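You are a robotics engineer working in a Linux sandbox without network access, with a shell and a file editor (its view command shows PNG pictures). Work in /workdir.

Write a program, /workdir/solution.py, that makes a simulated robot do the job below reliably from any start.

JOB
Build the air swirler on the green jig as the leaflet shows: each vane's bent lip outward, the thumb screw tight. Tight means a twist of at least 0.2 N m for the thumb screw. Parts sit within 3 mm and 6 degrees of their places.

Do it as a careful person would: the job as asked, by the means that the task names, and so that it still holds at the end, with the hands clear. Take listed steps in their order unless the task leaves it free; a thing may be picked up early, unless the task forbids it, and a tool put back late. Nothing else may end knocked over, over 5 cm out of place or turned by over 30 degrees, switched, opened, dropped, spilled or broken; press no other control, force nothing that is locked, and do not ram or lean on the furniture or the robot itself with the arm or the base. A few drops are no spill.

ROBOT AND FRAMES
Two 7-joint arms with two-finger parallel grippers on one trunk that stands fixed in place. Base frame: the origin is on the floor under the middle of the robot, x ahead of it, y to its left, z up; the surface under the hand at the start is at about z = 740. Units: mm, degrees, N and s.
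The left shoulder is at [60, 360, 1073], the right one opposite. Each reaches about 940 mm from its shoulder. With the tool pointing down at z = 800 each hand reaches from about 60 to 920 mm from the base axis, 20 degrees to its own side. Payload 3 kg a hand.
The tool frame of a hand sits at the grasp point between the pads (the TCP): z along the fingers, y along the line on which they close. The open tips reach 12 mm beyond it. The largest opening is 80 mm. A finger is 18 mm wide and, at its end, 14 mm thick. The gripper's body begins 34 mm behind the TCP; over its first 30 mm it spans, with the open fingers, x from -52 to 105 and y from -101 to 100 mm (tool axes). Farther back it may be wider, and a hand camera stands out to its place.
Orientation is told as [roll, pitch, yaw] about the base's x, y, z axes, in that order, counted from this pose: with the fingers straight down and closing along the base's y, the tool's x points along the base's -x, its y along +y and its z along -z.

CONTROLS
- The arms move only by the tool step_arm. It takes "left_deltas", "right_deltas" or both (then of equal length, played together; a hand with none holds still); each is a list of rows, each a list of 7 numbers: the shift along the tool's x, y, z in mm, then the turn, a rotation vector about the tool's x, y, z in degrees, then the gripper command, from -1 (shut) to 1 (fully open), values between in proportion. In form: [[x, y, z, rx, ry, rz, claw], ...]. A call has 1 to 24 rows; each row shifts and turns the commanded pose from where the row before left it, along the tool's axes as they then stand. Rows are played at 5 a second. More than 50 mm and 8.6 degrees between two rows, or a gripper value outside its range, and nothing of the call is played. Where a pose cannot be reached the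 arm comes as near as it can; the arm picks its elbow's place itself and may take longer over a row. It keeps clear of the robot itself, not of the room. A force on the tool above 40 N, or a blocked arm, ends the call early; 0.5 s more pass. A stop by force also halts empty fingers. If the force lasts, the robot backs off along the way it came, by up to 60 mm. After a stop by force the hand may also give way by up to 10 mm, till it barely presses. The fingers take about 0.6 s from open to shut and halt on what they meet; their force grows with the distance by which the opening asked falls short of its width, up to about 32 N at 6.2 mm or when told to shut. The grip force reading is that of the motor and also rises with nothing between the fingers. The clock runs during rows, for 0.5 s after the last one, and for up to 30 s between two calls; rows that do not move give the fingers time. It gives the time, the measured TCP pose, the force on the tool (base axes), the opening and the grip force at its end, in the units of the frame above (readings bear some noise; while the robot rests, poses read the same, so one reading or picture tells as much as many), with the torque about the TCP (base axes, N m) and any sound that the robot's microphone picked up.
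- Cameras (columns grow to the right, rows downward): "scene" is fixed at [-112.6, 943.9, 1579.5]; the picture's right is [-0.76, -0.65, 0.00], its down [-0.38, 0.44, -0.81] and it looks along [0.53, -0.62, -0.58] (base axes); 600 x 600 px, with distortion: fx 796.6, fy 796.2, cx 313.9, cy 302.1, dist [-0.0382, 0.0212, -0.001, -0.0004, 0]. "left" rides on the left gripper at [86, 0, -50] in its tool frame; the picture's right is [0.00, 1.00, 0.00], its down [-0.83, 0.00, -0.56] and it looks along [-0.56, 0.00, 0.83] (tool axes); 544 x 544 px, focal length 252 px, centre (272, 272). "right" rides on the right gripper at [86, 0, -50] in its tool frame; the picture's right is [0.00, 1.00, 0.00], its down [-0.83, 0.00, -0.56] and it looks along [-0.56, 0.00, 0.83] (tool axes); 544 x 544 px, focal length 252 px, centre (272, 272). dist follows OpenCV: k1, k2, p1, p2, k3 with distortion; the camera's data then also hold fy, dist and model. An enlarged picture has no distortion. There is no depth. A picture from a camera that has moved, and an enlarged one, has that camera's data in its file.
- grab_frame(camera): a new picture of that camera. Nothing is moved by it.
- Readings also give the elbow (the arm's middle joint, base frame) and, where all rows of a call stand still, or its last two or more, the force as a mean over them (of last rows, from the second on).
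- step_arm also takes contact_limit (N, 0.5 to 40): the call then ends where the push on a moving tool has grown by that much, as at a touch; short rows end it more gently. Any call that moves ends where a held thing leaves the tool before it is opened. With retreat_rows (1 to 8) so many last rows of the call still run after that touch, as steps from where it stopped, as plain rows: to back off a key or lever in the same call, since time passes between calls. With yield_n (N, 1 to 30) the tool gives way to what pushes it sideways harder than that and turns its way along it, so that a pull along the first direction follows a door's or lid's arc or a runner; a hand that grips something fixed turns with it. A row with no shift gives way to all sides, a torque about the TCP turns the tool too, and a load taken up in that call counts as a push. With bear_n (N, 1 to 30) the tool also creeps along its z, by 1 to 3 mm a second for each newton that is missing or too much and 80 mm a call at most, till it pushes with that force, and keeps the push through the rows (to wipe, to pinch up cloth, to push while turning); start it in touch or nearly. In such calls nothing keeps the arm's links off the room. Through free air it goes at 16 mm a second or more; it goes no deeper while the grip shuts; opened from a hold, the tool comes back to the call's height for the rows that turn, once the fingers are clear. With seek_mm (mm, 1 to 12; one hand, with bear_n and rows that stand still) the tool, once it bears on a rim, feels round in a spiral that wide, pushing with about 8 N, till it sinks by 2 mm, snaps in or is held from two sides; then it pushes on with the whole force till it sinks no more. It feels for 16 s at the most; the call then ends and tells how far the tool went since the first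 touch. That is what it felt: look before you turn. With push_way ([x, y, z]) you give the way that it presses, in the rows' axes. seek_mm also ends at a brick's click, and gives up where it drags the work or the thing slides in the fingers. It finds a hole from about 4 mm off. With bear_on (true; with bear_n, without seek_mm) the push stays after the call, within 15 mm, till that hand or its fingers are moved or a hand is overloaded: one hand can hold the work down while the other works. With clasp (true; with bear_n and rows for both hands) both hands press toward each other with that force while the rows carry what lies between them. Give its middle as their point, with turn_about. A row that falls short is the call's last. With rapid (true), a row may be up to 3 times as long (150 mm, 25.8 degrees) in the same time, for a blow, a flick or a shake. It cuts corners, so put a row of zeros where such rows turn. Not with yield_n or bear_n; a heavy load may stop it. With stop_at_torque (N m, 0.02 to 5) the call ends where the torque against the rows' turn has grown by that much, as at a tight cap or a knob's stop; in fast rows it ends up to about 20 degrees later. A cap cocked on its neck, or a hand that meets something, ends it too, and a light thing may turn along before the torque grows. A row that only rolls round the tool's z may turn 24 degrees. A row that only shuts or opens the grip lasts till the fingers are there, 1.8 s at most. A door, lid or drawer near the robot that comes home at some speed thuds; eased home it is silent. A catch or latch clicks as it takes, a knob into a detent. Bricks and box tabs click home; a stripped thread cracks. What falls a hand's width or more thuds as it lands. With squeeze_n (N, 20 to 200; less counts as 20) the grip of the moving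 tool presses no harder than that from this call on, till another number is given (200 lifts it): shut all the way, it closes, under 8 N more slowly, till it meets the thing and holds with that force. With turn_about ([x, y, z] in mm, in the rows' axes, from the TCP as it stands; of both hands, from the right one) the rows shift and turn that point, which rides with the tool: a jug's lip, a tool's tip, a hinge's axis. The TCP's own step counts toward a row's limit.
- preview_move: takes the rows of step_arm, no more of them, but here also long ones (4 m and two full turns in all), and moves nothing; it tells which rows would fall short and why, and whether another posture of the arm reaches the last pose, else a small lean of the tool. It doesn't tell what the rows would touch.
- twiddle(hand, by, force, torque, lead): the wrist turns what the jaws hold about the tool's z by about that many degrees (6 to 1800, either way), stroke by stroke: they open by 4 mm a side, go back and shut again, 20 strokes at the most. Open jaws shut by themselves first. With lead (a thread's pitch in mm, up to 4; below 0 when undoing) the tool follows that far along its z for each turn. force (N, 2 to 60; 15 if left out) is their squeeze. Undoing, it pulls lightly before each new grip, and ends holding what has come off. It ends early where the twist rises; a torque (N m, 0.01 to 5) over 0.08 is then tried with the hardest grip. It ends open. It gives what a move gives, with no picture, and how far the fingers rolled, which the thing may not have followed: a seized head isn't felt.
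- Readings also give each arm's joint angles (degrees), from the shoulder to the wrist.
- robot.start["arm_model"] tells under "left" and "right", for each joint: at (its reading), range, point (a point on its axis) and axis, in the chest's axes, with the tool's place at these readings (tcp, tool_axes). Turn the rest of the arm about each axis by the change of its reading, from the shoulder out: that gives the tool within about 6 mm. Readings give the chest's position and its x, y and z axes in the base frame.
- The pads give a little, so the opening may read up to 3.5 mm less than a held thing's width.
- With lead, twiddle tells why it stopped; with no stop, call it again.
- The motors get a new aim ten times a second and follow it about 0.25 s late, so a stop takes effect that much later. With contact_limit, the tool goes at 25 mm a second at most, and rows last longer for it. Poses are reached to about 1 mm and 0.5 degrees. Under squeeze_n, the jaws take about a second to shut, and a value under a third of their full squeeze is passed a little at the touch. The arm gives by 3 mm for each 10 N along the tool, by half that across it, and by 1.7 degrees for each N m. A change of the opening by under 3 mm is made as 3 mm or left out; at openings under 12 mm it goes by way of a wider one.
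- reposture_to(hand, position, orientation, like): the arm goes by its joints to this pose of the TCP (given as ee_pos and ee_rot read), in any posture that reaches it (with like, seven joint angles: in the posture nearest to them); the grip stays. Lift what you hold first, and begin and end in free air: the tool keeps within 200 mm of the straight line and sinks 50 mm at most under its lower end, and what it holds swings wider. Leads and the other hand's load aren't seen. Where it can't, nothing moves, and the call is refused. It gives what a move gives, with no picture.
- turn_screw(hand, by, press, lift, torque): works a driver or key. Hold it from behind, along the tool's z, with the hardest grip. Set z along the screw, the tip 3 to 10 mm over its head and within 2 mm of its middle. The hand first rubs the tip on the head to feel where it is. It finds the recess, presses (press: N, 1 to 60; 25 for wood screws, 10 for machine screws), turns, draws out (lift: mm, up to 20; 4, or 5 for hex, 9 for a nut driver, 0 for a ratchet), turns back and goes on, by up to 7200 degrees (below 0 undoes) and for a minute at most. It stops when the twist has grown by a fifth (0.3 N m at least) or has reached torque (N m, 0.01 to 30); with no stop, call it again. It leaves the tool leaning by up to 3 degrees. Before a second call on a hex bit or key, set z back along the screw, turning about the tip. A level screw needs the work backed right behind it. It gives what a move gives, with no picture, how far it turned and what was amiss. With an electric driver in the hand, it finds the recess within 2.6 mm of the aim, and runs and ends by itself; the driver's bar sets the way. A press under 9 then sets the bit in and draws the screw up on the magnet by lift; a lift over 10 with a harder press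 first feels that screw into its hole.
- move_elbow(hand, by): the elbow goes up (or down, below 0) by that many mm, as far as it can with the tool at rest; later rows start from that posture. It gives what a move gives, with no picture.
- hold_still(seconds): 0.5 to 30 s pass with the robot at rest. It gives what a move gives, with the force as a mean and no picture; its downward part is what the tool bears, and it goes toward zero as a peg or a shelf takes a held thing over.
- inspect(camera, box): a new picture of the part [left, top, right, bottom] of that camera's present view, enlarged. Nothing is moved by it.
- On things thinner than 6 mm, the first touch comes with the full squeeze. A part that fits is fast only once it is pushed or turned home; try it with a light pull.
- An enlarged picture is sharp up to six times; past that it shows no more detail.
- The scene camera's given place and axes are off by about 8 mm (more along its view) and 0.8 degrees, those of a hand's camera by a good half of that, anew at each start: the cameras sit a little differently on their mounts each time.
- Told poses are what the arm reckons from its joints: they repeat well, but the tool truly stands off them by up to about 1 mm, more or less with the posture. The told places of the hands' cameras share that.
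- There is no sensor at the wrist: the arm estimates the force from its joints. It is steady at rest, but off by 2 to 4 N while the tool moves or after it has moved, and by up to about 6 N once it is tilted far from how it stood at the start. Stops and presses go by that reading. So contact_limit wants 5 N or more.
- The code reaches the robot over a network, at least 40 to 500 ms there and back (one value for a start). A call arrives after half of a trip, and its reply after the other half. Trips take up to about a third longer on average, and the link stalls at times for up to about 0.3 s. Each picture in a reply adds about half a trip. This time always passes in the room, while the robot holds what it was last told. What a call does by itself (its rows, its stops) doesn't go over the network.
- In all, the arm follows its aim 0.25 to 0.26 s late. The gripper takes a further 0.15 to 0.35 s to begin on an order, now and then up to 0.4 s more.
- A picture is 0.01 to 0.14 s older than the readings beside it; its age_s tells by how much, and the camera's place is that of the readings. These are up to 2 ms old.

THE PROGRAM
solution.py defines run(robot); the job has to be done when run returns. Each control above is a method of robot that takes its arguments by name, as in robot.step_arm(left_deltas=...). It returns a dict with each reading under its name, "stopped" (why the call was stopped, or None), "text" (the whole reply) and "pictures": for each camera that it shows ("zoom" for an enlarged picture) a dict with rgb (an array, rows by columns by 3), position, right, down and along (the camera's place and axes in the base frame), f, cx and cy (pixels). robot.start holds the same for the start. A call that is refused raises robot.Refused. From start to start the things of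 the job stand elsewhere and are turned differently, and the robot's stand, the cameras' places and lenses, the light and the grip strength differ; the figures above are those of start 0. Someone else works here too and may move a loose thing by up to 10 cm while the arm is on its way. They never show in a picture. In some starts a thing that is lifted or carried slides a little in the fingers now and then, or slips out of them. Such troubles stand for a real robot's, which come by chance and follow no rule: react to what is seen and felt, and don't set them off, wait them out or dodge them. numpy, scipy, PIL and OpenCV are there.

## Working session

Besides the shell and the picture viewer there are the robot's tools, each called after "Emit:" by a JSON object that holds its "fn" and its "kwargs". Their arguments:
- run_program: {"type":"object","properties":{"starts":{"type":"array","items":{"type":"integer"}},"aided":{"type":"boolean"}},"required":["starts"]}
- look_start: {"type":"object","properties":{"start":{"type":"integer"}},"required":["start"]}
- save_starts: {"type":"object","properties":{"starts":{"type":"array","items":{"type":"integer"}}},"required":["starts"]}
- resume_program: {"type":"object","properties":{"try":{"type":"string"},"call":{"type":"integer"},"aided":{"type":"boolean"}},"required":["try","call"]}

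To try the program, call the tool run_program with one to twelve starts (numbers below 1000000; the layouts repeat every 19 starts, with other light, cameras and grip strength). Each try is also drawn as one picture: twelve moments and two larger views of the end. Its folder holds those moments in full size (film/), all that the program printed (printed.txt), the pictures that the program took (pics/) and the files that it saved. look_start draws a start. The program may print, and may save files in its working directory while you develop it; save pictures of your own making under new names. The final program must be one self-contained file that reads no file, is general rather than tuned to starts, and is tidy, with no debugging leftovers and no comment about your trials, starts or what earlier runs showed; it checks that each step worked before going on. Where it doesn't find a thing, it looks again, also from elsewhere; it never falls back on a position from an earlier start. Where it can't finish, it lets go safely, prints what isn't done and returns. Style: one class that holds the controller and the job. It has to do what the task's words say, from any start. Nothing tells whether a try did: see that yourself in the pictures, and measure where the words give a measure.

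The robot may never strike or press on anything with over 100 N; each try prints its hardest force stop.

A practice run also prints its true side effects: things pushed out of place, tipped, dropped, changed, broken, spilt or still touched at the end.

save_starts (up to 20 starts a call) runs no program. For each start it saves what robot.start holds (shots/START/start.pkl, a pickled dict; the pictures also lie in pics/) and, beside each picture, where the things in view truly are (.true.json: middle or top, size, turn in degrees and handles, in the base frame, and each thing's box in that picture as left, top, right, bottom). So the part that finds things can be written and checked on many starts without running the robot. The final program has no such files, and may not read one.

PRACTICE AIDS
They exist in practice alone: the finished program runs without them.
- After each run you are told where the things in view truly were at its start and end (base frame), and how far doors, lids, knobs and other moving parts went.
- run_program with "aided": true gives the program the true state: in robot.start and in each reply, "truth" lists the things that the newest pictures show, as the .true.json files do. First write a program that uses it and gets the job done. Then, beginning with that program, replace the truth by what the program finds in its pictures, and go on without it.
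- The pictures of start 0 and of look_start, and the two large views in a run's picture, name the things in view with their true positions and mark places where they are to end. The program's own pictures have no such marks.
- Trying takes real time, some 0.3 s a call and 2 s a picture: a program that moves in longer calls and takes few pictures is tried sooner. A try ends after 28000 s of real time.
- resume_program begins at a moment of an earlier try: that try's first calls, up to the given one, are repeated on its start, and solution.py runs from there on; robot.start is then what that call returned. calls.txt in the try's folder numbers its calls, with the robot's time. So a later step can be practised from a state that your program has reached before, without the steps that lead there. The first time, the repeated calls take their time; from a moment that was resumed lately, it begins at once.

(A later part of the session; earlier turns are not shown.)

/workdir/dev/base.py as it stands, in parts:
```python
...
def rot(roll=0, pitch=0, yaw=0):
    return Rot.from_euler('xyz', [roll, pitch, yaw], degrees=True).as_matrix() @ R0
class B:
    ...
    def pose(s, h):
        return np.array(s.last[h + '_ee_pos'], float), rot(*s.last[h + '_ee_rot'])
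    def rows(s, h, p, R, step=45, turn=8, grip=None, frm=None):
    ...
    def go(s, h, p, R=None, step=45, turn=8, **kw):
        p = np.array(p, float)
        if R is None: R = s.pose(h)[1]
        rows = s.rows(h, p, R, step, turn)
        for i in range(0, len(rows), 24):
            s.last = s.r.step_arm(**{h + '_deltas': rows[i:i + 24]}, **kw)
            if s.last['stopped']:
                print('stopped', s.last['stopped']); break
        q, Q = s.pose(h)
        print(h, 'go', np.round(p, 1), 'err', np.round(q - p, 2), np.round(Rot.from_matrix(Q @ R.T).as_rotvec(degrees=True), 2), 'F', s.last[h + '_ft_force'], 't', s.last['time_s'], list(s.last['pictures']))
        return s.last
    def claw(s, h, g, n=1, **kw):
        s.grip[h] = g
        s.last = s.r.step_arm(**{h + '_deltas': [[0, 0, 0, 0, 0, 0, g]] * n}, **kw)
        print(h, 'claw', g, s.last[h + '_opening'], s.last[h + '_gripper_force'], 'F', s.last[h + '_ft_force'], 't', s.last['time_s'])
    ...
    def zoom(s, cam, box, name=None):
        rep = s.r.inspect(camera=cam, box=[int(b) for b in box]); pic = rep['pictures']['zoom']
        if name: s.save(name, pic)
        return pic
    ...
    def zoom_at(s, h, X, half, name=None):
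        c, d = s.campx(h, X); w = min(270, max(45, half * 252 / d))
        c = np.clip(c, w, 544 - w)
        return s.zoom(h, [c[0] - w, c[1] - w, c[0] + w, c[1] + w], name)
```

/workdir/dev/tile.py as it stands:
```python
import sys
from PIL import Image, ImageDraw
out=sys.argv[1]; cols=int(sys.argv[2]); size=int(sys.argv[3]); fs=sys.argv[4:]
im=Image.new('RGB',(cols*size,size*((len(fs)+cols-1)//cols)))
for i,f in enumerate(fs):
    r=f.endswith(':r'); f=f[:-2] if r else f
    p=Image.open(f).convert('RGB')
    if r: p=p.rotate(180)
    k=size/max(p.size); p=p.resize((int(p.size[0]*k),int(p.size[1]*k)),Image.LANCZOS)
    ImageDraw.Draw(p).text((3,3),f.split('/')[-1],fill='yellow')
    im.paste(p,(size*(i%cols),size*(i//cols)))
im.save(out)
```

Emit:
{"fn": "run_program", "kwargs": {"starts": [0], "aided": true}}

```text
start 0: the program ran to its end; ended at 55 s after 57 calls; force stops 0; side effects: none; picture: runs/005_start0/film.png
truly, at the start (base frame, mm): back plate middle [502.0, 135.0, 773.0], turned 143.0 degrees; swirl vane middle [482.0, -109.0, 769.0], turned 25.0 degrees; swirl vane middle [497.0, -141.0, 769.0], turned 25.0 degrees; swirl vane middle [513.0, -174.0, 769.0], turned 25.0 degrees; swirl vane middle [528.0, -206.0, 769.0], turned 25.0 degrees; swirl vane middle [543.0, -239.0, 769.0], turned 25.0 degrees; swirl vane middle [559.0, -271.0, 769.0], turned 25.0 degrees; shroud plate middle [577.0, 441.0, 747.0], turned 116.0 degrees; flame cone middle [773.0, -108.0, 750.0], turned -2.0 degrees; thumb screw middle [793.0, 106.0, 754.0], turned -111.0 degrees; swirler leaflet middle [941.0, 87.0, 873.0], turned -86.0 degrees; vane comb middle [518.0, -194.0, 745.0], turned -65.0 degrees; screw block middle [720.0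, -250.0, 754.0], turned -90.0 degrees
truly, at the end (base frame, mm): back plate middle [502.0, 135.0, 773.0], turned 143.0 degrees; swirl vane middle [482.0, -109.0, 769.0], turned 25.0 degrees; swirl vane middle [497.0, -141.0, 769.0], turned 25.0 degrees; swirl vane middle [513.0, -174.0, 769.0], turned 25.0 degrees; swirl vane middle [528.0, -206.0, 769.0], turned 25.0 degrees; swirl vane middle [543.0, -239.0, 769.0], turned 25.0 degrees; swirl vane middle [559.0, -271.0, 769.0], turned 25.0 degrees; shroud plate middle [577.0, 441.0, 747.0], turned 116.0 degrees; flame cone middle [773.0, -108.0, 750.0], turned -2.0 degrees; thumb screw middle [793.0, 106.0, 754.0], turned -111.0 degrees; swirler leaflet middle [941.0, 87.0, 873.0], turned -86.0 degrees; screw block middle [720.0, -250.0, 754.0], turned -90.0 degrees; vane comb middle [518.0, -194.0, 745.0], turned -65.0 degrees
1, -0.8, -0.3] 80.0
    [22.8, 43.8, 12.7, 88.0, -11.6, 49.6, 39.6] None
far 43.9 [663.9, 36.1, 850.8] [0.0, 0.0, 0.1] [-0.7, 0.1, -1.1] 80.0
    [23.5, 46.5, 12.5, 83.0, -11.6, 51.8, 39.4] None
far 44.8 [675.6, 43.5, 850.4] [-0.1, 0.0, 0.0] [0.9, 0.1, 0.0] 80.0
    [24.1, 49.2, 12.3, 78.1, -11.5, 54.0, 39.1] None
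far 45.7 [688.1, 51.7, 850.6] [-0.1, 0.0, 0.0] [0.6, -0.2, 0.2] 80.0
    [24.9, 52.4, 12.1, 72.3, -11.5, 56.6, 38.7] None
far 46.6 [699.4, 59.3, 850.6] [-0.1, 0.0, 0.0] [0.5, -0.6, -0.1] 80.0
    [25.6, 55.7, 11.9, 66.2, -11.4, 59.3, 38.3] None
far 47.5 [711.4, 67.5, 850.2] [0.0, 0.0, 0.0] [0.7, -0.8, 0.2] 80.0
    [26.5, 59.7, 11.6, 58.7, -11.3, 62.6, 37.7] None
far 48.4 [723.5, 74.9, 850.8] [0.0, 0.0, 0.0] [0.4, -0.9, -0.5] 80.0
    [27.7, 64.9, 11.3, 49.0, -11.2, 67.0, 37.0] None
far 49.5 [734.9, 82.5, 850.2] [0.0, -0.1, 0.0] [0.2, 0.2, -0.6] 80.0
    [30.5, 76.0, 9.5, 28.3, -9.6, 76.1, 35.1] None
far 50.4 [735.1, 82.5, 850.4] [0.0, -0.1, 0.0] [0.3, 0.2, -0.6] 80.0
    [30.5, 76.0, 9.6, 28.3, -9.6, 76.0, 35.2] None
far 51.3 [735.1, 82.5, 850.4] [0.0, -0.1, 0.0] [0.4, 0.2, -0.7] 80.0
    [30.5, 76.0, 9.6, 28.3, -9.6, 76.0, 35.2] None
far 52.2 [735.1, 82.5, 850.4] [0.0, -0.1, 0.0] [0.4, 0.3, -0.7] 80.0
    [30.5, 76.0, 9.6, 28.3, -9.6, 76.0, 35.2] None
far 53.1 [735.0, 82.6, 850.7] [0.0, -0.1, 0.0] [-0.2, 0.3, -1.1] 80.0
    [30.7, 74.7, 8.4, 30.6, -8.4, 74.9, 35.1] None
far 54.0 [735.1, 83.0, 850.7] [0.1, -0.1, 0.0] [0.7, -1.0, -0.3] 80.0
    [31.2, 78.0, 8.4, 24.5, -8.4, 77.7, 34.7] None
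far 54.9 [735.1, 82.8, 850.6] [0.0, -0.1, 0.0] [0.4, -0.8, -0.1] 80.0
    [31.2, 78.0, 8.4, 24.5, -8.4, 77.7, 34.7] None
time_s: 54.9
left_ee_pos: [449.6, 399.5, 999.6]
left_ee_rot: [0.0, 0.0, 0.0]
left_ft_force: [0.3, 0.9, 0.1]
left_moment: [-0.11, 0.13, 0.04]
left_opening: 80.0
left_gripper_force: 0.1
left_joint angles: [2.4, -21.8, -8.3, 152.8, -4.1, 48.9, -2.6]
left_elbow: [19.0, 373.9, 1396.9]
right_ee_pos: [735.1, 82.8, 850.6]
right_ee_rot: [0.0, -0.1, 0.0]
right_ft_force: [0.4, -0.8, -0.1]
right_moment: [0.11, -0.12, 0.09]
right_opening: 80.0
right_gripper_force: 0.1
right_joint angles: [31.2, 78.0, 8.4, 24.5, -8.4, 77.7, 34.7]
right_elbow: [333.0, -180.9, 1059.0]
right hand out of reach, approached as far as the arm can: row 1 (row 1: the arm is stretched; short by 14.0 mm and 0.0 degrees)
right joints allow a turn about the tool's z of: [90.0, -240.0]
chest position: [-0.1, -0.0, 1072.9]
chest axes: [[1.0, 0.0, 0.0], [0.0, 1.0, 0.0], [0.0, 0.0, 1.0]]
```

```bash
cd /workdir; cat runs/005_start0/printed.txt | cut -c1-700 | tail -n +7
```

```text
insp None None None None None
1.81 times; it has an f, cx and cy of its own
[553.8  19.4 900.9]
grab None None None None None
taken
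[553.8  19.4 900.9]
zero 10.3 [639.7, 19.3, 850.6] [0.0, 0.0, -0.1] [-0.3, -0.4, 0.9] 80.0
zero 11.2 [639.7, 19.3, 850.6] [0.0, 0.0, -0.1] [-0.4, -0.5, 0.8] 80.0
zero 12.0 [639.8, 19.3, 850.6] [0.0, 0.0, -0.1] [-0.3, -0.5, 0.7] 80.0
y0.2 12.9 [639.7, 19.3, 850.6] [0.0, 0.0, -0.1] [-0.3, -0.6, 0.8] 80.0
y0.2 13.8 [640.3, 19.9, 850.6] [0.0, 0.0, -0.1] [0.1, -0.8, 0.8] 80.0
y0.2 14.7 [640.2, 19.8, 850.5] [0.0, 0.0, -0.1] [0.1, -0.7, 0.9] 80.0
y0.2 15.6 [640.2, 19.8, 850.5] [0.0, 0.0, -0.1] [0.1, -0.6, 0.7] 80.0
y0.2 16.5 [639.4, 20.6, 850.4] [0.0, 0.0, -0.1] [0.5, -0.8, -0.2] 80.0
y-0.2 17.4 [639.5, 20.6, 850.5] [0.0, 0.0, -0.1] [0.4, -0.6, -0.2] 80.0
y-0.2 18.4 [639.5, 20.6, 850.5] [0.0, 0.0, -0.1] [0.4, -0.8, -0.4] 80.0
y-0.2 19.2 [640.4, 19.8, 850.5] [0.0, 0.0, -0.1] [1.0, -0.9, -0.6] 80.0
y-0.2 20.1 [640.3, 19.8, 850.4] [0.0, 0.0, -0.1] [0.8, -0.9, -0.8] 80.0
y-0.2 21.1 [639.5, 19.3, 850.4] [0.0, 0.0, -0.1] [0.8, -0.7, -0.4] 80.0
y1 22.0 [639.7, 20.6, 850.5] [0.0, 0.0, -0.1] [0.0, -1.0, -0.8] 80.0
y-1 22.9 [639.3, 19.1, 850.1] [-0.1, 0.0, -0.1] [0.2, -1.4, -0.5] 80.0
y3 23.8 [640.6, 22.7, 850.9] [0.0, 0.0, -0.1] [0.5, -1.4, -0.1] 80.0
y-3 24.6 [639.8, 19.6, 850.9] [0.0, 0.0, -0.1] [0.5, -0.9, -1.3] 80.0
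hold 26.3 [640.0, 19.4, 850.9] [0.0, 0.0, -0.1] [0.7, -1.0, -1.4] 80.0
rz0.2 27.2 [640.0, 19.4, 850.9] [0.0, 0.0, -0.1] [0.7, -0.9, -1.3] 80.0
rz0.2 28.1 [640.0, 19.4, 850.9] [0.0, 0.0, -0.1] [0.6, -0.9, -1.5] 80.0
rz0.2 29.0 [640.0, 19.4, 850.9] [0.0, 0.0, -0.6] [0.4, -0.7, -0.9] 80.0
rz-0.2 29.9 [640.0, 19.4, 850.9] [0.0, 0.0, -0.6] [0.4, -0.7, -1.0] 80.0
rz-0.2 30.8 [640.0, 19.3, 850.9] [0.0, 0.0, -0.1] [0.4, -0.2, -0.6] 80.0
rz-0.2 31.6 [640.0, 19.3, 850.9] [0.0, 0.0, -0.1] [0.3, -0.3, -0.5] 80.0
rz2 32.5 [640.1, 19.2, 850.8] [0.0, 0.0, -2.0] [0.5, 0.7, 0.2] 80.0
rz-2 33.5 [640.0, 19.3, 850.8] [0.0, 0.0, 0.1] [-0.2, -1.3, -0.2] 80.0
z10 34.3 [640.6, 19.5, 841.0] [0.0, -0.1, 0.0] [0.6, -0.2, 0.1] 80.0
hold 35.5 [640.4, 19.3, 840.7] [0.0, 0.0, 0.0] [0.6, -0.3, -0.2] 80.0
z10 36.5 [640.0, 19.4, 830.5] [0.0, 0.0, 0.0] [-0.6, -0.5, 0.1] 80.0
hold 37.6 [640.1, 19.3, 830.3] [0.0, 0.0, 0.0] [-0.8, -0.4, 0.5] 80.0
z-10 38.5 [639.9, 19.2, 840.2] [0.0, 0.0, 0.0] [0.6, -0.5, -0.7] 80.0
hold 39.7 [639.9, 19.3, 840.1] [0.0, 0.0, 0.0] [0.5, -0.6, -0.3] 80.0
z-10 40.6 [639.7, 18.9, 850.4] [0.0, 0.0, 0.0] [0.3, -0.3, -0.3] 80.0
hold 41.8 [639.8, 19.0, 850.5] [0.0, 0.0, 0.0] [0.3, -0.3, -0.2] 80.0
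{'stopped': None, 'text': 'right hand would fall short: row 3, 4 (row 3: the arm is stretched; short by 18.0 mm and 0.0 degrees; no clear posture reaches the last pose from here)', 'right hand would fall short': 'row 3, 4 (row 3: the arm is stretched; short by 18.0 mm and 0.0 degrees; no clear posture reaches the last pose from here)', 'truth': [{'name': 'back plate', 'centre': [502.0, 135.0, 773.0], 'size': [131.0, 131.0, 66.0], 'yaw': 143.0, 'tilt': 0, 'foot_top_z': [740.0, 806.0]}, {'name': 'swirl vane', 'centre': [482.0, -109.0, 769.0], 'size': [38.0, 9.0, 50.0], 'yaw': 25.0, 'tilt': 0, 'foot_top_z': [743.0, 794.0]}, {'name': 'swirl vane', 'centre': [497.0, -141.0, 769.0], 'size': [38.0,
{'stopped': None, 'text': 'right hand would fall short: row 2 (row 2: joint 7 at its end (1 is at the shoulder); short by 1.0 mm and 24.0 degrees; another posture of the arm reaches the last pose)', 'right hand would fall short': 'row 2 (row 2: joint 7 at its end (1 is at the shoulder); short by 1.0 mm and 24.0 degrees; another posture of the arm reaches the last pose)', 'truth': [{'name': 'back plate', 'centre': [502.0, 135.0, 773.0], 'size': [131.0, 131.0, 66.0], 'yaw': 143.0, 'tilt': 0, 'foot_top_z': [740.0, 806.0]}, {'name': 'swirl vane', 'centre': [482.0, -109.0, 769.0], 'size': [38.0, 9.0, 50.0], 'yaw': 25.0, 'tilt': 0, 'foot_top_z': [743.0, 794.0]}, {'name': 'swirl vane', 'centre': [4
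far 43.0 [651.6, 27.1, 850.5] [-0.1, 0.0, 0.0] [-0.1, -0.8, -0.3] 80.0
    [22.8, 43.8, 12.7, 88.0, -11.6, 49.6, 39.6] None
far 43.9 [663.9, 36.1, 850.8] [0.0, 0.0, 0.1] [-0.7, 0.1, -1.1] 80.0
    [23.5, 46.5, 12.5, 83.0, -11.6, 51.8, 39.4] None
far 44.8 [675.6, 43.5, 850.4] [-0.1, 0.0, 0.0] [0.9, 0.1, 0.0] 80.0
    [24.1, 49.2, 12.3, 78.1, -11.5, 54.0, 39.1] None
far 45.7 [688.1, 51.7, 850.6] [-0.1, 0.0, 0.0] [0.6, -0.2, 0.2] 80.0
    [24.9, 52.4, 12.1, 72.3, -11.5, 56.6, 38.7] None
far 46.6 [699.4, 59.3, 850.6] [-0.1, 0.0, 0.0] [0.5, -0.6, -0.1] 80.0
    [25.6, 55.7, 11.9, 66.2, -11.4, 59.3, 38.3] None
far 47.5 [711.4, 67.5, 850.2] [0.0, 0.0, 0.0] [0.7, -0.8, 0.2] 80.0
    [26.5, 59.7, 11.6, 58.7, -11.3, 62.6, 37.7] None
far 48.4 [723.5, 74.9, 850.8] [0.0, 0.0, 0.0] [0.4, -0.9, -0.5] 80.0
    [27.7, 64.9, 11.3, 49.0, -11.2, 67.0, 37.0] None
far 49.5 [734.9, 82.5, 850.2] [0.0, -0.1, 0.0] [0.2, 0.2, -0.6] 80.0
    [30.5, 76.0, 9.5, 28.3, -9.6, 76.1, 35.1] None
far 50.4 [735.1, 82.5, 850.4] [0.0, -0.1, 0.0] [0.3, 0.2, -0.6] 80.0
    [30.5, 76.0, 9.6, 28.3, -9.6, 76.0, 35.2] None
far 51.3 [735.1, 82.5, 850.4] [0.0, -0.1, 0.0] [0.4, 0.2, -0.7] 80.0
    [30.5, 76.0, 9.6, 28.3, -9.6, 76.0, 35.2] None
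far 52.2 [735.1, 82.5, 850.4] [0.0, -0.1, 0.0] [0.4, 0.3, -0.7] 80.0
    [30.5, 76.0, 9.6, 28.3, -9.6, 76.0, 35.2] None
far 53.1 [735.0, 82.6, 850.7] [0.0, -0.1, 0.0] [-0.2, 0.3, -1.1] 80.0
    [30.7, 74.7, 8.4, 30.6, -8.4, 74.9, 35.1] None
far 54.0 [735.1, 83.0, 850.7] [0.1, -0.1, 0.0] [0.7, -1.0, -0.3] 80.0
    [31.2, 78.0, 8.4, 24.5, -8.4, 77.7, 34.7] None
far 54.9 [735.1, 82.8, 850.6] [0.0, -0.1, 0.0] [0.4, -0.8, -0.1] 80.0
    [31.2, 78.0, 8.4, 24.5, -8.4, 77.7, 34.7] None
time_s: 54.9
left_ee_pos: [449.6, 399.5, 999.6]
left_ee_rot: [0.0, 0.0, 0.0]
left_ft_force: [0.3, 0.9, 0.1]
left_moment: [-0.11, 0.13, 0.04]
left_opening: 80.0
left_gripper_force: 0.1
left_joint angles: [2.4, -21.8, -8.3, 152.8, -4.1, 48.9, -2.6]
left_elbow: [19.0, 373.9, 1396.9]
right_ee_pos: [735.1, 82.8, 850.6]
right_ee_rot: [0.0, -0.1, 0.0]
right_ft_force: [0.4, -0.8, -0.1]
right_moment: [0.11, -0.12, 0.09]
right_opening: 80.0
right_gripper_force: 0.1
right_joint angles: [31.2, 78.0, 8.4, 24.5, -8.4, 77.7, 34.7]
right_elbow: [333.0, -180.9, 1059.0]
right hand out of reach, approached as far as the arm can: row 1 (row 1: the arm is stretched; short by 14.0 mm and 0.0 degrees)
right joints allow a turn about the tool's z of: [90.0, -240.0]
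chest position: [-0.1, -0.0, 1072.9]
chest axes: [[1.0, 0.0, 0.0], [0.0, 1.0, 0.0], [0.0, 0.0, 1.0]]
```

```bash
cd /workdir; python3 - <<'E'
import re
s=open('dev/base.py').read()
s=s.replace("""        rows = s.rows(h, p, R, step, turn)
""","""        rows = s.rows(h, p, R, step, turn, frm=s.cmd[h]) + [[0,0,0,0,0,0,s.grip[h]]]*2
        s.cmd[h] = (p, R)
""").replace("print('stopped', s.last['stopped']); break","print('stopped', s.last['stopped']); s.cmd[h]=s.pose(h); break").replace(", list(s.last['pictures']))",")")
s+='''    def look(s, h, X, dist, yaw, half, name, pitch=0):
        R = Rot.from_euler('z', yaw, degrees=True).as_matrix() @ rot(0, pitch, 0)
        p = np.array(X, float) - R @ (np.array([86, 0, -50]) + dist * np.array([-0.5, 0, 0.866]))
        s.go(h, p, R)
        return s.zoom_at(h, X, half, name)
'''
open('dev/base.py','w').write(s)
E
cat > dev/e4.py <<'E'
import time
def run(robot):
    b = B(robot)
    T={t['name']:t for t in robot.start['truth']}
    print({k:(v['centre'],v['yaw']) for k,v in T.items()})
    J={502:(636,23),594:(821,105),815:(748,45),687:(658,119)}[int(T['back plate']['centre'][0])]
    J=[*J,750]
    def fingers(h):
        b.claw(h,1,1)
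        b.zoom(h,[50,320,230,500],f'fin_{h}_a'); b.zoom(h,[314,320,494,500],f'fin_{h}_b')
        b.claw(h,-1,3)
        b.zoom(h,[182,330,362,510],f'fin_{h}_c')
        b.claw(h,1,3)
    h='left'
    for i,y in enumerate((-40,-130,50)):
        b.look(h,J,230,y,105,f'jig_l{i}')
    fingers(h)
    X=[*T['back plate']['centre'][:2],760]
    for i,y in enumerate((60,-30,-120,-190)):
        b.look(h,X,220,y,80,f'back{i}')
    X=[*T['shroud plate']['centre'][:2],745]
    for i,y in enumerate((-120,-30,60)):
        b.look(h,X,180,y,75,f'shroud{i}')
    h='right'
    for i,y in enumerate((40,-30)):
        b.look(h,J,230,y,105,f'jig_r{i}')
    fingers(h)
    c=T['vane comb']; X=np.array([*c['centre'][:2],765]); a=c['yaw']+90
    e=np.array([np.cos(np.radians(c['yaw'])),np.sin(np.radians(c['yaw'])),0])
    b.look(h,X,230,a,125,f'comb0')
    b.look(h,X-90*e,190,a-60,40,f'comb1')
    b.look(h,X-90*e,190,a,40,f'comb2')
    b.look(h,X+90*e,190,a+90,40,f'comb3')
    b.look(h,X+90*e,190,a+150,40,f'comb4')
    for n,k in (('flame cone','cone'),('thumb screw','screw'),('screw block','block')):
        if n in T and np.hypot(T[n]['centre'][0]-60,T[n]['centre'][1]+360)<790:
            for i,y in enumerate((60,-30)):
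                b.look(h,T[n]['centre'],180,y,35,f'{k}{i}')
E
cat dev/base.py dev/e4.py > solution.py
```

```text
(no output)
```

Emit:
{"fn": "run_program", "kwargs": {"starts": [0,1,13], "aided": true}}

```text
start 0: the program ran to its end; ended at 72 s after 55 calls; force stops 0; side effects: none; picture: runs/006_start0/film.png
truly, at the start (base frame, mm): back plate middle [502.0, 135.0, 773.0], turned 143.0 degrees; swirl vane middle [482.0, -109.0, 769.0], turned 25.0 degrees; swirl vane middle [497.0, -141.0, 769.0], turned 25.0 degrees; swirl vane middle [513.0, -174.0, 769.0], turned 25.0 degrees; swirl vane middle [528.0, -206.0, 769.0], turned 25.0 degrees; swirl vane middle [543.0, -239.0, 769.0], turned 25.0 degrees; swirl vane middle [559.0, -271.0, 769.0], turned 25.0 degrees; shroud plate middle [577.0, 441.0, 747.0], turned 116.0 degrees; flame cone middle [773.0, -108.0, 750.0], turned -2.0 degrees; thumb screw middle [793.0, 106.0, 754.0], turned -111.0 degrees; swirler leaflet middle [941.0, 87.0, 873.0], turned -86.0 degrees; vane comb middle [518.0, -194.0, 745.0], turned -65.0 degrees; screw block middle [720.0, -250.0, 754.0], turned -90.0 degrees
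truly, at the end (base frame, mm): back plate middle [502.0, 135.0, 773.0], turned 143.0 degrees; swirl vane middle [559.0, -271.0, 769.0], turned 25.0 degrees; shroud plate middle [577.0, 441.0, 747.0], turned 116.0 degrees; flame cone middle [773.0, -108.0, 750.0], turned -2.0 degrees; thumb screw middle [793.0, 106.0, 754.0], turned -111.0 degrees; screw block middle [720.0, -250.0, 754.0], turned -90.0 degrees; swirler leaflet middle [941.0, 87.0, 873.0], turned -86.0 degrees; parts bin middle [940.0, -450.0, 800.0], turned -94.0 degrees
-0.13 -0.15  0.  ] F [0.9, 0.7, -0.3] t 2.0
left go [654.6  45.2 899.2] err [ 0.56 -0.12 -0.48] [0.05 0.22 0.1 ] F [-0.7, -0.1, -1.3] t 5.8
left go [6.174e+02 8.000e-01 8.992e+02] err [6.54 8.12 0.02] [ 0.18 -0.08 31.7 ] F [-0.9, 1.2, -1.3] t 11.9
left claw 1 80.0 0.1 F [-0.9, 1.1, -1.5] t 13.1
left claw -1 0.0 21.7 F [-0.8, 1.1, -1.4] t 15.8
left claw 1 79.5 0.0 F [-0.9, 1.2, -1.4] t 18.0
left go [490.  114.2 900.5] err [-33.8  -75.62  -0.42] [-0.07 -0.29 31.9 ] F [0.6, 0.9, 0.0] t 19.9
left go [481.2 147.  900.5] err [ -34.12 -101.7     0.28] [ 0.   0.  93.1] F [0.0, 1.5, -0.2] t 22.0
left go [514.  155.8 900.5] err [ -67.   -110.68    0.28] [ 7.000e-02  1.400e-01 -1.769e+02] F [0.1, 1.9, -0.2] t 23.2
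left go [525.6 130.8 900.5] err [-78.64 -85.73   0.28] [ 1.000e-01  5.000e-02 -1.069e+02] F [0.0, 2.0, -0.2] t 24.6
left go [579.  444.5 850.9] err [ 146.9  -537.36    1.02] [-1.200e-01 -1.000e-02 -1.079e+02] F [-0.4, 1.2, -1.8] t 27.5
left go [573.5 443.  850.9] err [ 152.66 -531.8     0.82] [ 4.800e-01 -7.000e-02 -1.082e+02] F [1.4, -0.2, -1.5] t 31.3
left go [575.  437.5 850.9] err [ 145.2  -525.44    0.92] [   0.34    0.15 -108.2 ] F [0.4, 0.8, -0.7] t 35.1
right go [613.8   4.4 899.2] err [ -81.28 -159.06   79.02] [  0.14  -0.04 -18.9 ] F [-0.4, -0.5, -0.7] t 37.5
right go [610.9  37.5 899.2] err [ -78.09 -189.     79.22] [ 0.09 -0.12 43.9 ] F [0.2, -0.1, -0.2] t 38.9
right claw 1 80.0 0.0 F [0.1, -0.2, -0.2] t 40.0
right claw -1 0.0 24.4 F [0.1, -0.2, -0.2] t 42.9
right claw 1 79.5 0.1 F [0.2, -0.2, -0.1] t 45.0
right go [ 491.7 -206.3  914.2] err [ 125.58 -203.74   78.42] [ 0.  0. 44.] F [0.7, -0.7, 0.9] t 47.5
right go [ 472.6 -107.3  879.5] err [  61.81 -244.13   79.46] [ 0.28 -0.17 44.2 ] F [-0.2, -1.9, 0.1] t 50.5
right go [ 471.8 -116.2  879.5] err [  68.79 -242.56   79.06] [ 0.08 -0.07 44.1 ] F [-0.3, 0.3, -0.8] t 53.5
right go [ 559.8 -283.7  879.5] err [ 159.36 -134.18   79.36] [ 0.15 -0.14 44.  ] F [0.0, 0.2, -1.0] t 57.4
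right go [ 565.  -276.4  879.5] err [ 153.5  -132.55   78.86] [ 0.06 -0.2  44.1 ] F [0.1, -0.3, -0.3] t 60.3
right go [ 771.  -111.5  855.9] err [-24.7  -77.14  82.62] [-0.1  -0.21 62.2 ] F [0.1, -1.0, -0.3] t 63.9
right go [ 769.5 -106.   855.9] err [-24.64 -82.1   82.82] [ -0.26  -0.28 118.8 ] F [0.3, -0.5, 0.8] t 65.8
right go [ 718.  -253.5  859.9] err [83.7  75.56 80.02] [ 0.1   0.21 62.8 ] F [0.2, -0.9, -0.9] t 69.5
right go [ 716.5 -248.   859.9] err [82.46 70.1  80.12] [  0.    0.  104.3] F [1.1, -0.2, -0.5] t 71.9

start 1: the program ran to its end; ended at 93 s after 59 calls; force stops 0; side effects: none; picture: runs/006_start1/film.png
truly, at the start (base frame, mm): back plate middle [687.0, 299.0, 773.0], turned -76.0 degrees; swirl vane middle [548.0, -4.0, 769.0], turned -36.0 degrees; swirl vane middle [527.0, -33.0, 769.0], turned -36.0 degrees; swirl vane middle [506.0, -62.0, 769.0], turned -36.0 degrees; swirl vane middle [485.0, -91.0, 769.0], turned -36.0 degrees; swirl vane middle [464.0, -121.0, 769.0], turned -36.0 degrees; swirl vane middle [443.0, -150.0, 769.0], turned -36.0 degrees; shroud plate middle [702.0, 492.0, 747.0], turned -121.0 degrees; flame cone middle [761.0, -223.0, 750.0], turned 27.0 degrees; thumb screw middle [676.0, -84.0, 754.0], turned -96.0 degrees; screw block middle [720.0, -150.0, 754.0], turned -90.0 degrees; vane comb middle [491.0, -77.0, 745.0], turned -126.0 degrees
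truly, at the end (base frame, mm): back plate middle [687.0, 299.0, 773.0], turned -76.0 degrees; swirl vane middle [548.0, -4.0, 769.0], turned -36.0 degrees; swirl vane middle [527.0, -33.0, 769.0], turned -36.0 degrees; swirl vane middle [506.0, -62.0, 769.0], turned -36.0 degrees; swirl vane middle [485.0, -91.0, 769.0], turned -36.0 degrees; swirl vane middle [464.0, -121.0, 769.0], turned -36.0 degrees; swirl vane middle [443.0, -150.0, 769.0], turned -36.0 degrees; shroud plate middle [702.0, 492.0, 747.0], turned -121.0 degrees; flame cone middle [761.0, -223.0, 750.0], turned 27.0 degrees; thumb screw middle [676.0, -84.0, 754.0], turned -96.0 degrees; screw block middle [720.0, -150.0, 754.0], turned -90.0 degrees; vane comb middle [491.0, -77.0, 745.0], turned -126.0 degrees; swirler leaflet middle [957.0, 64.0, 873.0], turned -89.0 degrees; parts bin middle [940.0, -350.0, 800.0], turned -94.0 degrees; parts bin middle [940.0, 590.0, 800.0], turned -87.0 degrees
-0.  ] F [1.1, 0.4, 0.4] t 6.3
left go [639.4  96.8 899.2] err [ 8.14 10.02 -0.18] [-0.15  0.17 38.  ] F [0.5, 0.5, 0.0] t 12.6
left claw 1 79.9 0.1 F [0.7, 0.5, 0.1] t 14.1
left claw -1 0.0 27.5 F [0.6, 0.4, 0.1] t 17.3
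left claw 1 79.9 0.1 F [0.7, 0.5, 0.0] t 19.8
left go [675.  278.2 900.5] err [-112.5    -6.92    0.18] [ 0.32  0.04 38.2 ] F [1.9, -0.8, -0.3] t 22.0
left go [666.2 311.  900.5] err [-1.0512e+02 -3.7600e+01 -2.0000e-02] [  0.13  -0.21 122.8 ] F [0.8, -0.5, 0.2] t 23.8
left go [699.  319.8 900.5] err [-137.8   -46.28   -0.52] [ 9.000e-02  3.900e-01 -1.472e+02] F [1.6, -0.4, 0.2] t 25.2
left go [710.6 294.8 900.5] err [-149.44  -21.33   -0.52] [  0.24   0.21 -77.2 ] F [1.6, -0.5, 0.3] t 26.6
left go [704.  495.5 850.9] err [  50.9  -170.26   -0.38] [-1.00e-01 -4.00e-02 -7.72e+01] F [0.9, -0.2, 0.4] t 30.1
left go [698.5 494.  850.9] err [  53.96 -163.8    -0.58] [ -0.2   -0.08 -77.1 ] F [0.3, -0.1, -1.1] t 34.2
left go [700.  488.5 850.9] err [  47.6  -160.74   -0.58] [ 1.00e-01  4.00e-02 -7.69e+01] F [1.6, 1.4, -0.3] t 38.3
right go [635.8 100.4 899.2] err [ 0.02 -0.06  0.22] [-0.21  0.09 -0.1 ] F [1.4, 0.1, -1.4] t 41.9
right go [632.9 133.5 899.2] err [ 0.31 -0.3   0.42] [-0.09  0.05  0.1 ] F [0.9, -1.3, 0.1] t 45.4
right claw 1 79.9 0.0 F [0.9, -1.3, 0.1] t 46.8
right claw -1 0.0 26.9 F [2.0, 0.3, -1.5] t 49.8
right claw 1 79.9 0.0 F [2.0, 0.3, -1.5] t 52.4
right go [467.5 -60.  914.2] err [-0.04 -0.35  0.02] [-0.14 -0.02  0.1 ] F [1.3, 1.7, -1.9] t 54.8
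right go [544.8   4.8 879.5] err [-0.14  0.64  0.26] [-0.1   0.01  0.  ] F [1.4, 0.5, 0.0] t 58.1
right go [536.6   1.1 879.5] err [0.58 0.2  0.46] [-0.08  0.06 -0.1 ] F [0.4, 0.7, -0.5] t 61.4
right go [ 432.8 -157.1  879.5] err [-0.11  0.39  0.36] [ 0.02 -0.14  0.1 ] F [-0.3, 1.8, -2.2] t 65.5
right go [ 441.8 -158.   879.5] err [ 0.64 -0.17  0.46] [0.14 0.17 0.  ] F [-0.7, 1.1, -0.8] t 68.7
right go [ 759.  -226.5  855.9] err [ 0.    0.16 -0.18] [-0.14 -0.04  0.1 ] F [1.2, 0.5, -2.6] t 72.0
right go [ 757.5 -221.   855.9] err [0.26 0.5  0.02] [-0.14 -0.04  0.1 ] F [0.8, 0.8, -1.7] t 76.0
right go [674.  -87.5 859.9] err [-0.5   0.46 -0.18] [-0.04  0.14  0.2 ] F [2.6, 0.0, -2.7] t 80.1
right go [672.5 -82.  859.9] err [-0.44  0.5  -0.58] [-0.21  0.24  0.1 ] F [1.2, 1.0, -0.5] t 84.2
right go [ 718.  -153.5  859.9] err [ 0.1   0.66 -0.08] [-0.17  0.1   0.1 ] F [1.0, 0.6, -0.4] t 88.2
right go [ 716.5 -148.   859.9] err [-0.14  0.5  -0.28] [-0.14 -0.04  0.1 ] F [0.6, -0.4, -2.7] t 92.2

start 13: the program ran to its end; ended at 85 s after 55 calls; force stops 0; side effects: none; picture: runs/006_start13/film.png
truly, at the start (base frame, mm): back plate middle [815.0, 274.0, 773.0], turned 94.0 degrees; swirl vane middle [678.0, -110.0, 769.0], turned 1.0 degrees; swirl vane middle [678.0, -146.0, 769.0], turned 1.0 degrees; swirl vane middle [679.0, -182.0, 769.0], turned 1.0 degrees; swirl vane middle [679.0, -218.0, 769.0], turned 1.0 degrees; swirl vane middle [680.0, -254.0, 769.0], turned 1.0 degrees; swirl vane middle [680.0, -290.0, 769.0], turned 1.0 degrees; shroud plate middle [721.0, 467.0, 747.0], turned -136.0 degrees; flame cone middle [887.0, -95.0, 750.0], turned 155.0 degrees; thumb screw middle [612.0, 60.0, 754.0], turned 57.0 degrees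; vane comb middle [675.0, -203.0, 745.0], turned -89.0 degrees; screw block middle [820.0, -200.0, 754.0], turned -90.0 degrees
truly, at the end (base frame, mm): back plate middle [815.0, 274.0, 773.0], turned 94.0 degrees; swirl vane middle [678.0, -110.0, 769.0], turned 1.0 degrees; swirl vane middle [678.0, -146.0, 769.0], turned 1.0 degrees; swirl vane middle [679.0, -182.0, 769.0], turned 1.0 degrees; swirl vane middle [679.0, -218.0, 769.0], turned 1.0 degrees; swirl vane middle [680.0, -254.0, 769.0], turned 1.0 degrees; swirl vane middle [680.0, -290.0, 769.0], turned 1.0 degrees; shroud plate middle [721.0, 467.0, 747.0], turned -136.0 degrees; flame cone middle [887.0, -95.0, 750.0], turned 155.0 degrees; thumb screw middle [612.0, 60.0, 754.0], turned 57.0 degrees; screw block middle [820.0, -200.0, 754.0], turned -90.0 degrees; vane comb middle [675.0, -203.0, 745.0], turned -89.0 degrees; parts bin middle [1040.0, -400.0, 800.0], turned -94.0 degrees; parts bin middle [1040.0, 540.0, 800.0], turned -87.0 degrees; swirler leaflet middle [1052.0, 152.0, 873.0], turned -85.0 degrees
, -90.0)}
left go [725.8  63.6 899.2] err [ 0.02  0.16 -0.48] [ 0.06  0.08 -0.1 ] F [-0.7, -0.5, 0.4] t 2.5
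left go [766.6  67.2 899.2] err [ 0.66  0.28 -0.18] [ 0.06  0.08 -0.1 ] F [-1.2, 0.3, 1.0] t 6.5
left go [729.4  22.8 899.2] err [10.34 12.02 -0.38] [ 1.00e-01 -3.00e-02  4.88e+01] F [0.3, 0.0, 0.3] t 12.5
left claw 1 79.9 0.1 F [0.2, 0.0, 0.3] t 13.9
left claw -1 0.0 16.2 F [0.3, 0.0, 0.2] t 17.2
left claw 1 79.9 0.1 F [0.3, 0.1, 0.2] t 19.9
left go [803.  253.2 900.5] err [-188.6   -11.32   -0.52] [-0.12 -0.2  48.7 ] F [-0.2, 0.2, 1.3] t 22.3
left go [794.2 286.  900.5] err [-1.8632e+02 -4.2500e+01 -2.0000e-02] [-3.400e-01  8.000e-02  1.238e+02] F [0.3, -0.8, 1.3] t 24.1
left go [827.  294.8 900.5] err [-2.201e+02 -5.158e+01  1.800e-01] [   0.23   -0.19 -146.1 ] F [0.5, -1.1, 1.3] t 25.6
left go [838.6 269.8 900.5] err [-2.3164e+02 -2.7530e+01 -2.0000e-02] [ 2.30e-01  6.00e-02 -7.64e+01] F [0.3, -0.6, 1.5] t 27.0
left go [723.  470.5 850.9] err [ 51.5  -68.76   1.22] [  0.38  -0.08 -76.7 ] F [0.2, -0.7, 1.3] t 30.4
left go [717.5 469.  850.9] err [ 54.76 -62.6    1.12] [  0.26   0.22 -76.3 ] F [0.5, -0.9, 0.0] t 34.4
left go [719.  463.5 850.9] err [ 47.6  -59.04   0.72] [ 4.40e-01  6.00e-02 -7.64e+01] F [-0.4, -0.1, 1.1] t 38.4
right go [725.8  26.4 899.2] err [ 0.12 -0.16 -0.28] [-0.15 -0.13 -0.2 ] F [-1.0, 0.3, -1.5] t 41.8
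right go [722.9  59.5 899.2] err [-0.39  0.3  -0.28] [0.05 0.09 0.  ] F [-0.1, -0.2, 0.1] t 45.2
right claw 1 79.9 0.1 F [-0.2, -0.1, 0.2] t 46.6
right claw -1 0.0 13.9 F [-0.1, 0.0, 0.1] t 49.5
right claw 1 79.9 0.1 F [0.1, -0.3, 0.1] t 51.9
right go [ 646.  -203.5  914.2] err [-0.9  -0.29 -0.68] [ 0.1 -0.2 -0.2] F [-0.9, -0.5, -0.7] t 54.6
right go [ 668.8 -105.3  879.5] err [-0.09  0.4  -0.54] [ 0.19 -0.12 -0.  ] F [-0.3, -0.5, 0.1] t 57.8
right go [ 664.4 -113.2  879.5] err [ 0.07  0.17 -0.94] [0.1 0.1 0.1] F [-0.8, 0.4, -1.3] t 61.0
right go [ 676.7 -302.   879.5] err [-0.23  0.08 -0.94] [-0.2  0.1  0.1] F [-2.2, 0.0, -0.4] t 65.0
right go [ 684.4 -297.3  879.5] err [ 0.16  0.15 -0.34] [-0.09  0.05  0.  ] F [-1.1, 0.1, -1.0] t 68.3
right go [610.   56.5 859.9] err [0.1  0.36 0.42] [-0.12  0.19  0.1 ] F [-1.6, -0.1, 0.3] t 72.4
right go [608.5  62.  859.9] err [0.16 0.   0.22] [ 0.17 -0.1  -0.  ] F [-1.2, 0.4, 0.5] t 76.5
right go [ 818.  -203.5  859.9] err [-0.4   0.06 -0.08] [ 0.01  0.22 -0.  ] F [-1.3, 0.0, -0.4] t 80.6
right go [ 816.5 -198.   859.9] err [0.46 0.3  0.02] [ 0.17 -0.1   0.2 ] F [-0.4, 0.9, -0.4] t 84.7
```

```bash
cd /workdir; ls runs; ls -l --time-style=full-iso runs/*/printed.txt
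```

```text
002_start0
003_start0
004_start0
005_start0
006_start0
006_start1
006_start13
-rw-r--r-- 1 agent agent  3689 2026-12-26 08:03:41.906168837 +0000 runs/002_start0/printed.txt
-rw-r--r-- 1 agent agent  2418 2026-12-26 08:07:37.759198688 +0000 runs/003_start0/printed.txt
-rw-r--r-- 1 agent agent  1149 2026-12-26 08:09:53.919203665 +0000 runs/004_start0/printed.txt
-rw-r--r-- 1 agent agent 10009 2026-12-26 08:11:59.776934421 +0000 runs/005_start0/printed.txt
-rw-r--r-- 1 agent agent  2932 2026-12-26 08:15:04.430613155 +0000 runs/006_start0/printed.txt
-rw-r--r-- 1 agent agent  2987 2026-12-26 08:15:23.056352705 +0000 runs/006_start1/printed.txt
-rw-r--r-- 1 agent agent  2815 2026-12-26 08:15:20.889899454 +0000 runs/006_start13/printed.txt
```

```bash
cd /workdir/runs/006_start1; python3 ../../dev/tile.py /tmp/b.png 4 480 jig_r0.png fin_right_a.png fin_right_c.png fin_left_b.png comb0.png comb1.png comb2.png comb4.png cone0.png screw0.png screw1.png block0.png
```

```text
(no output)
```

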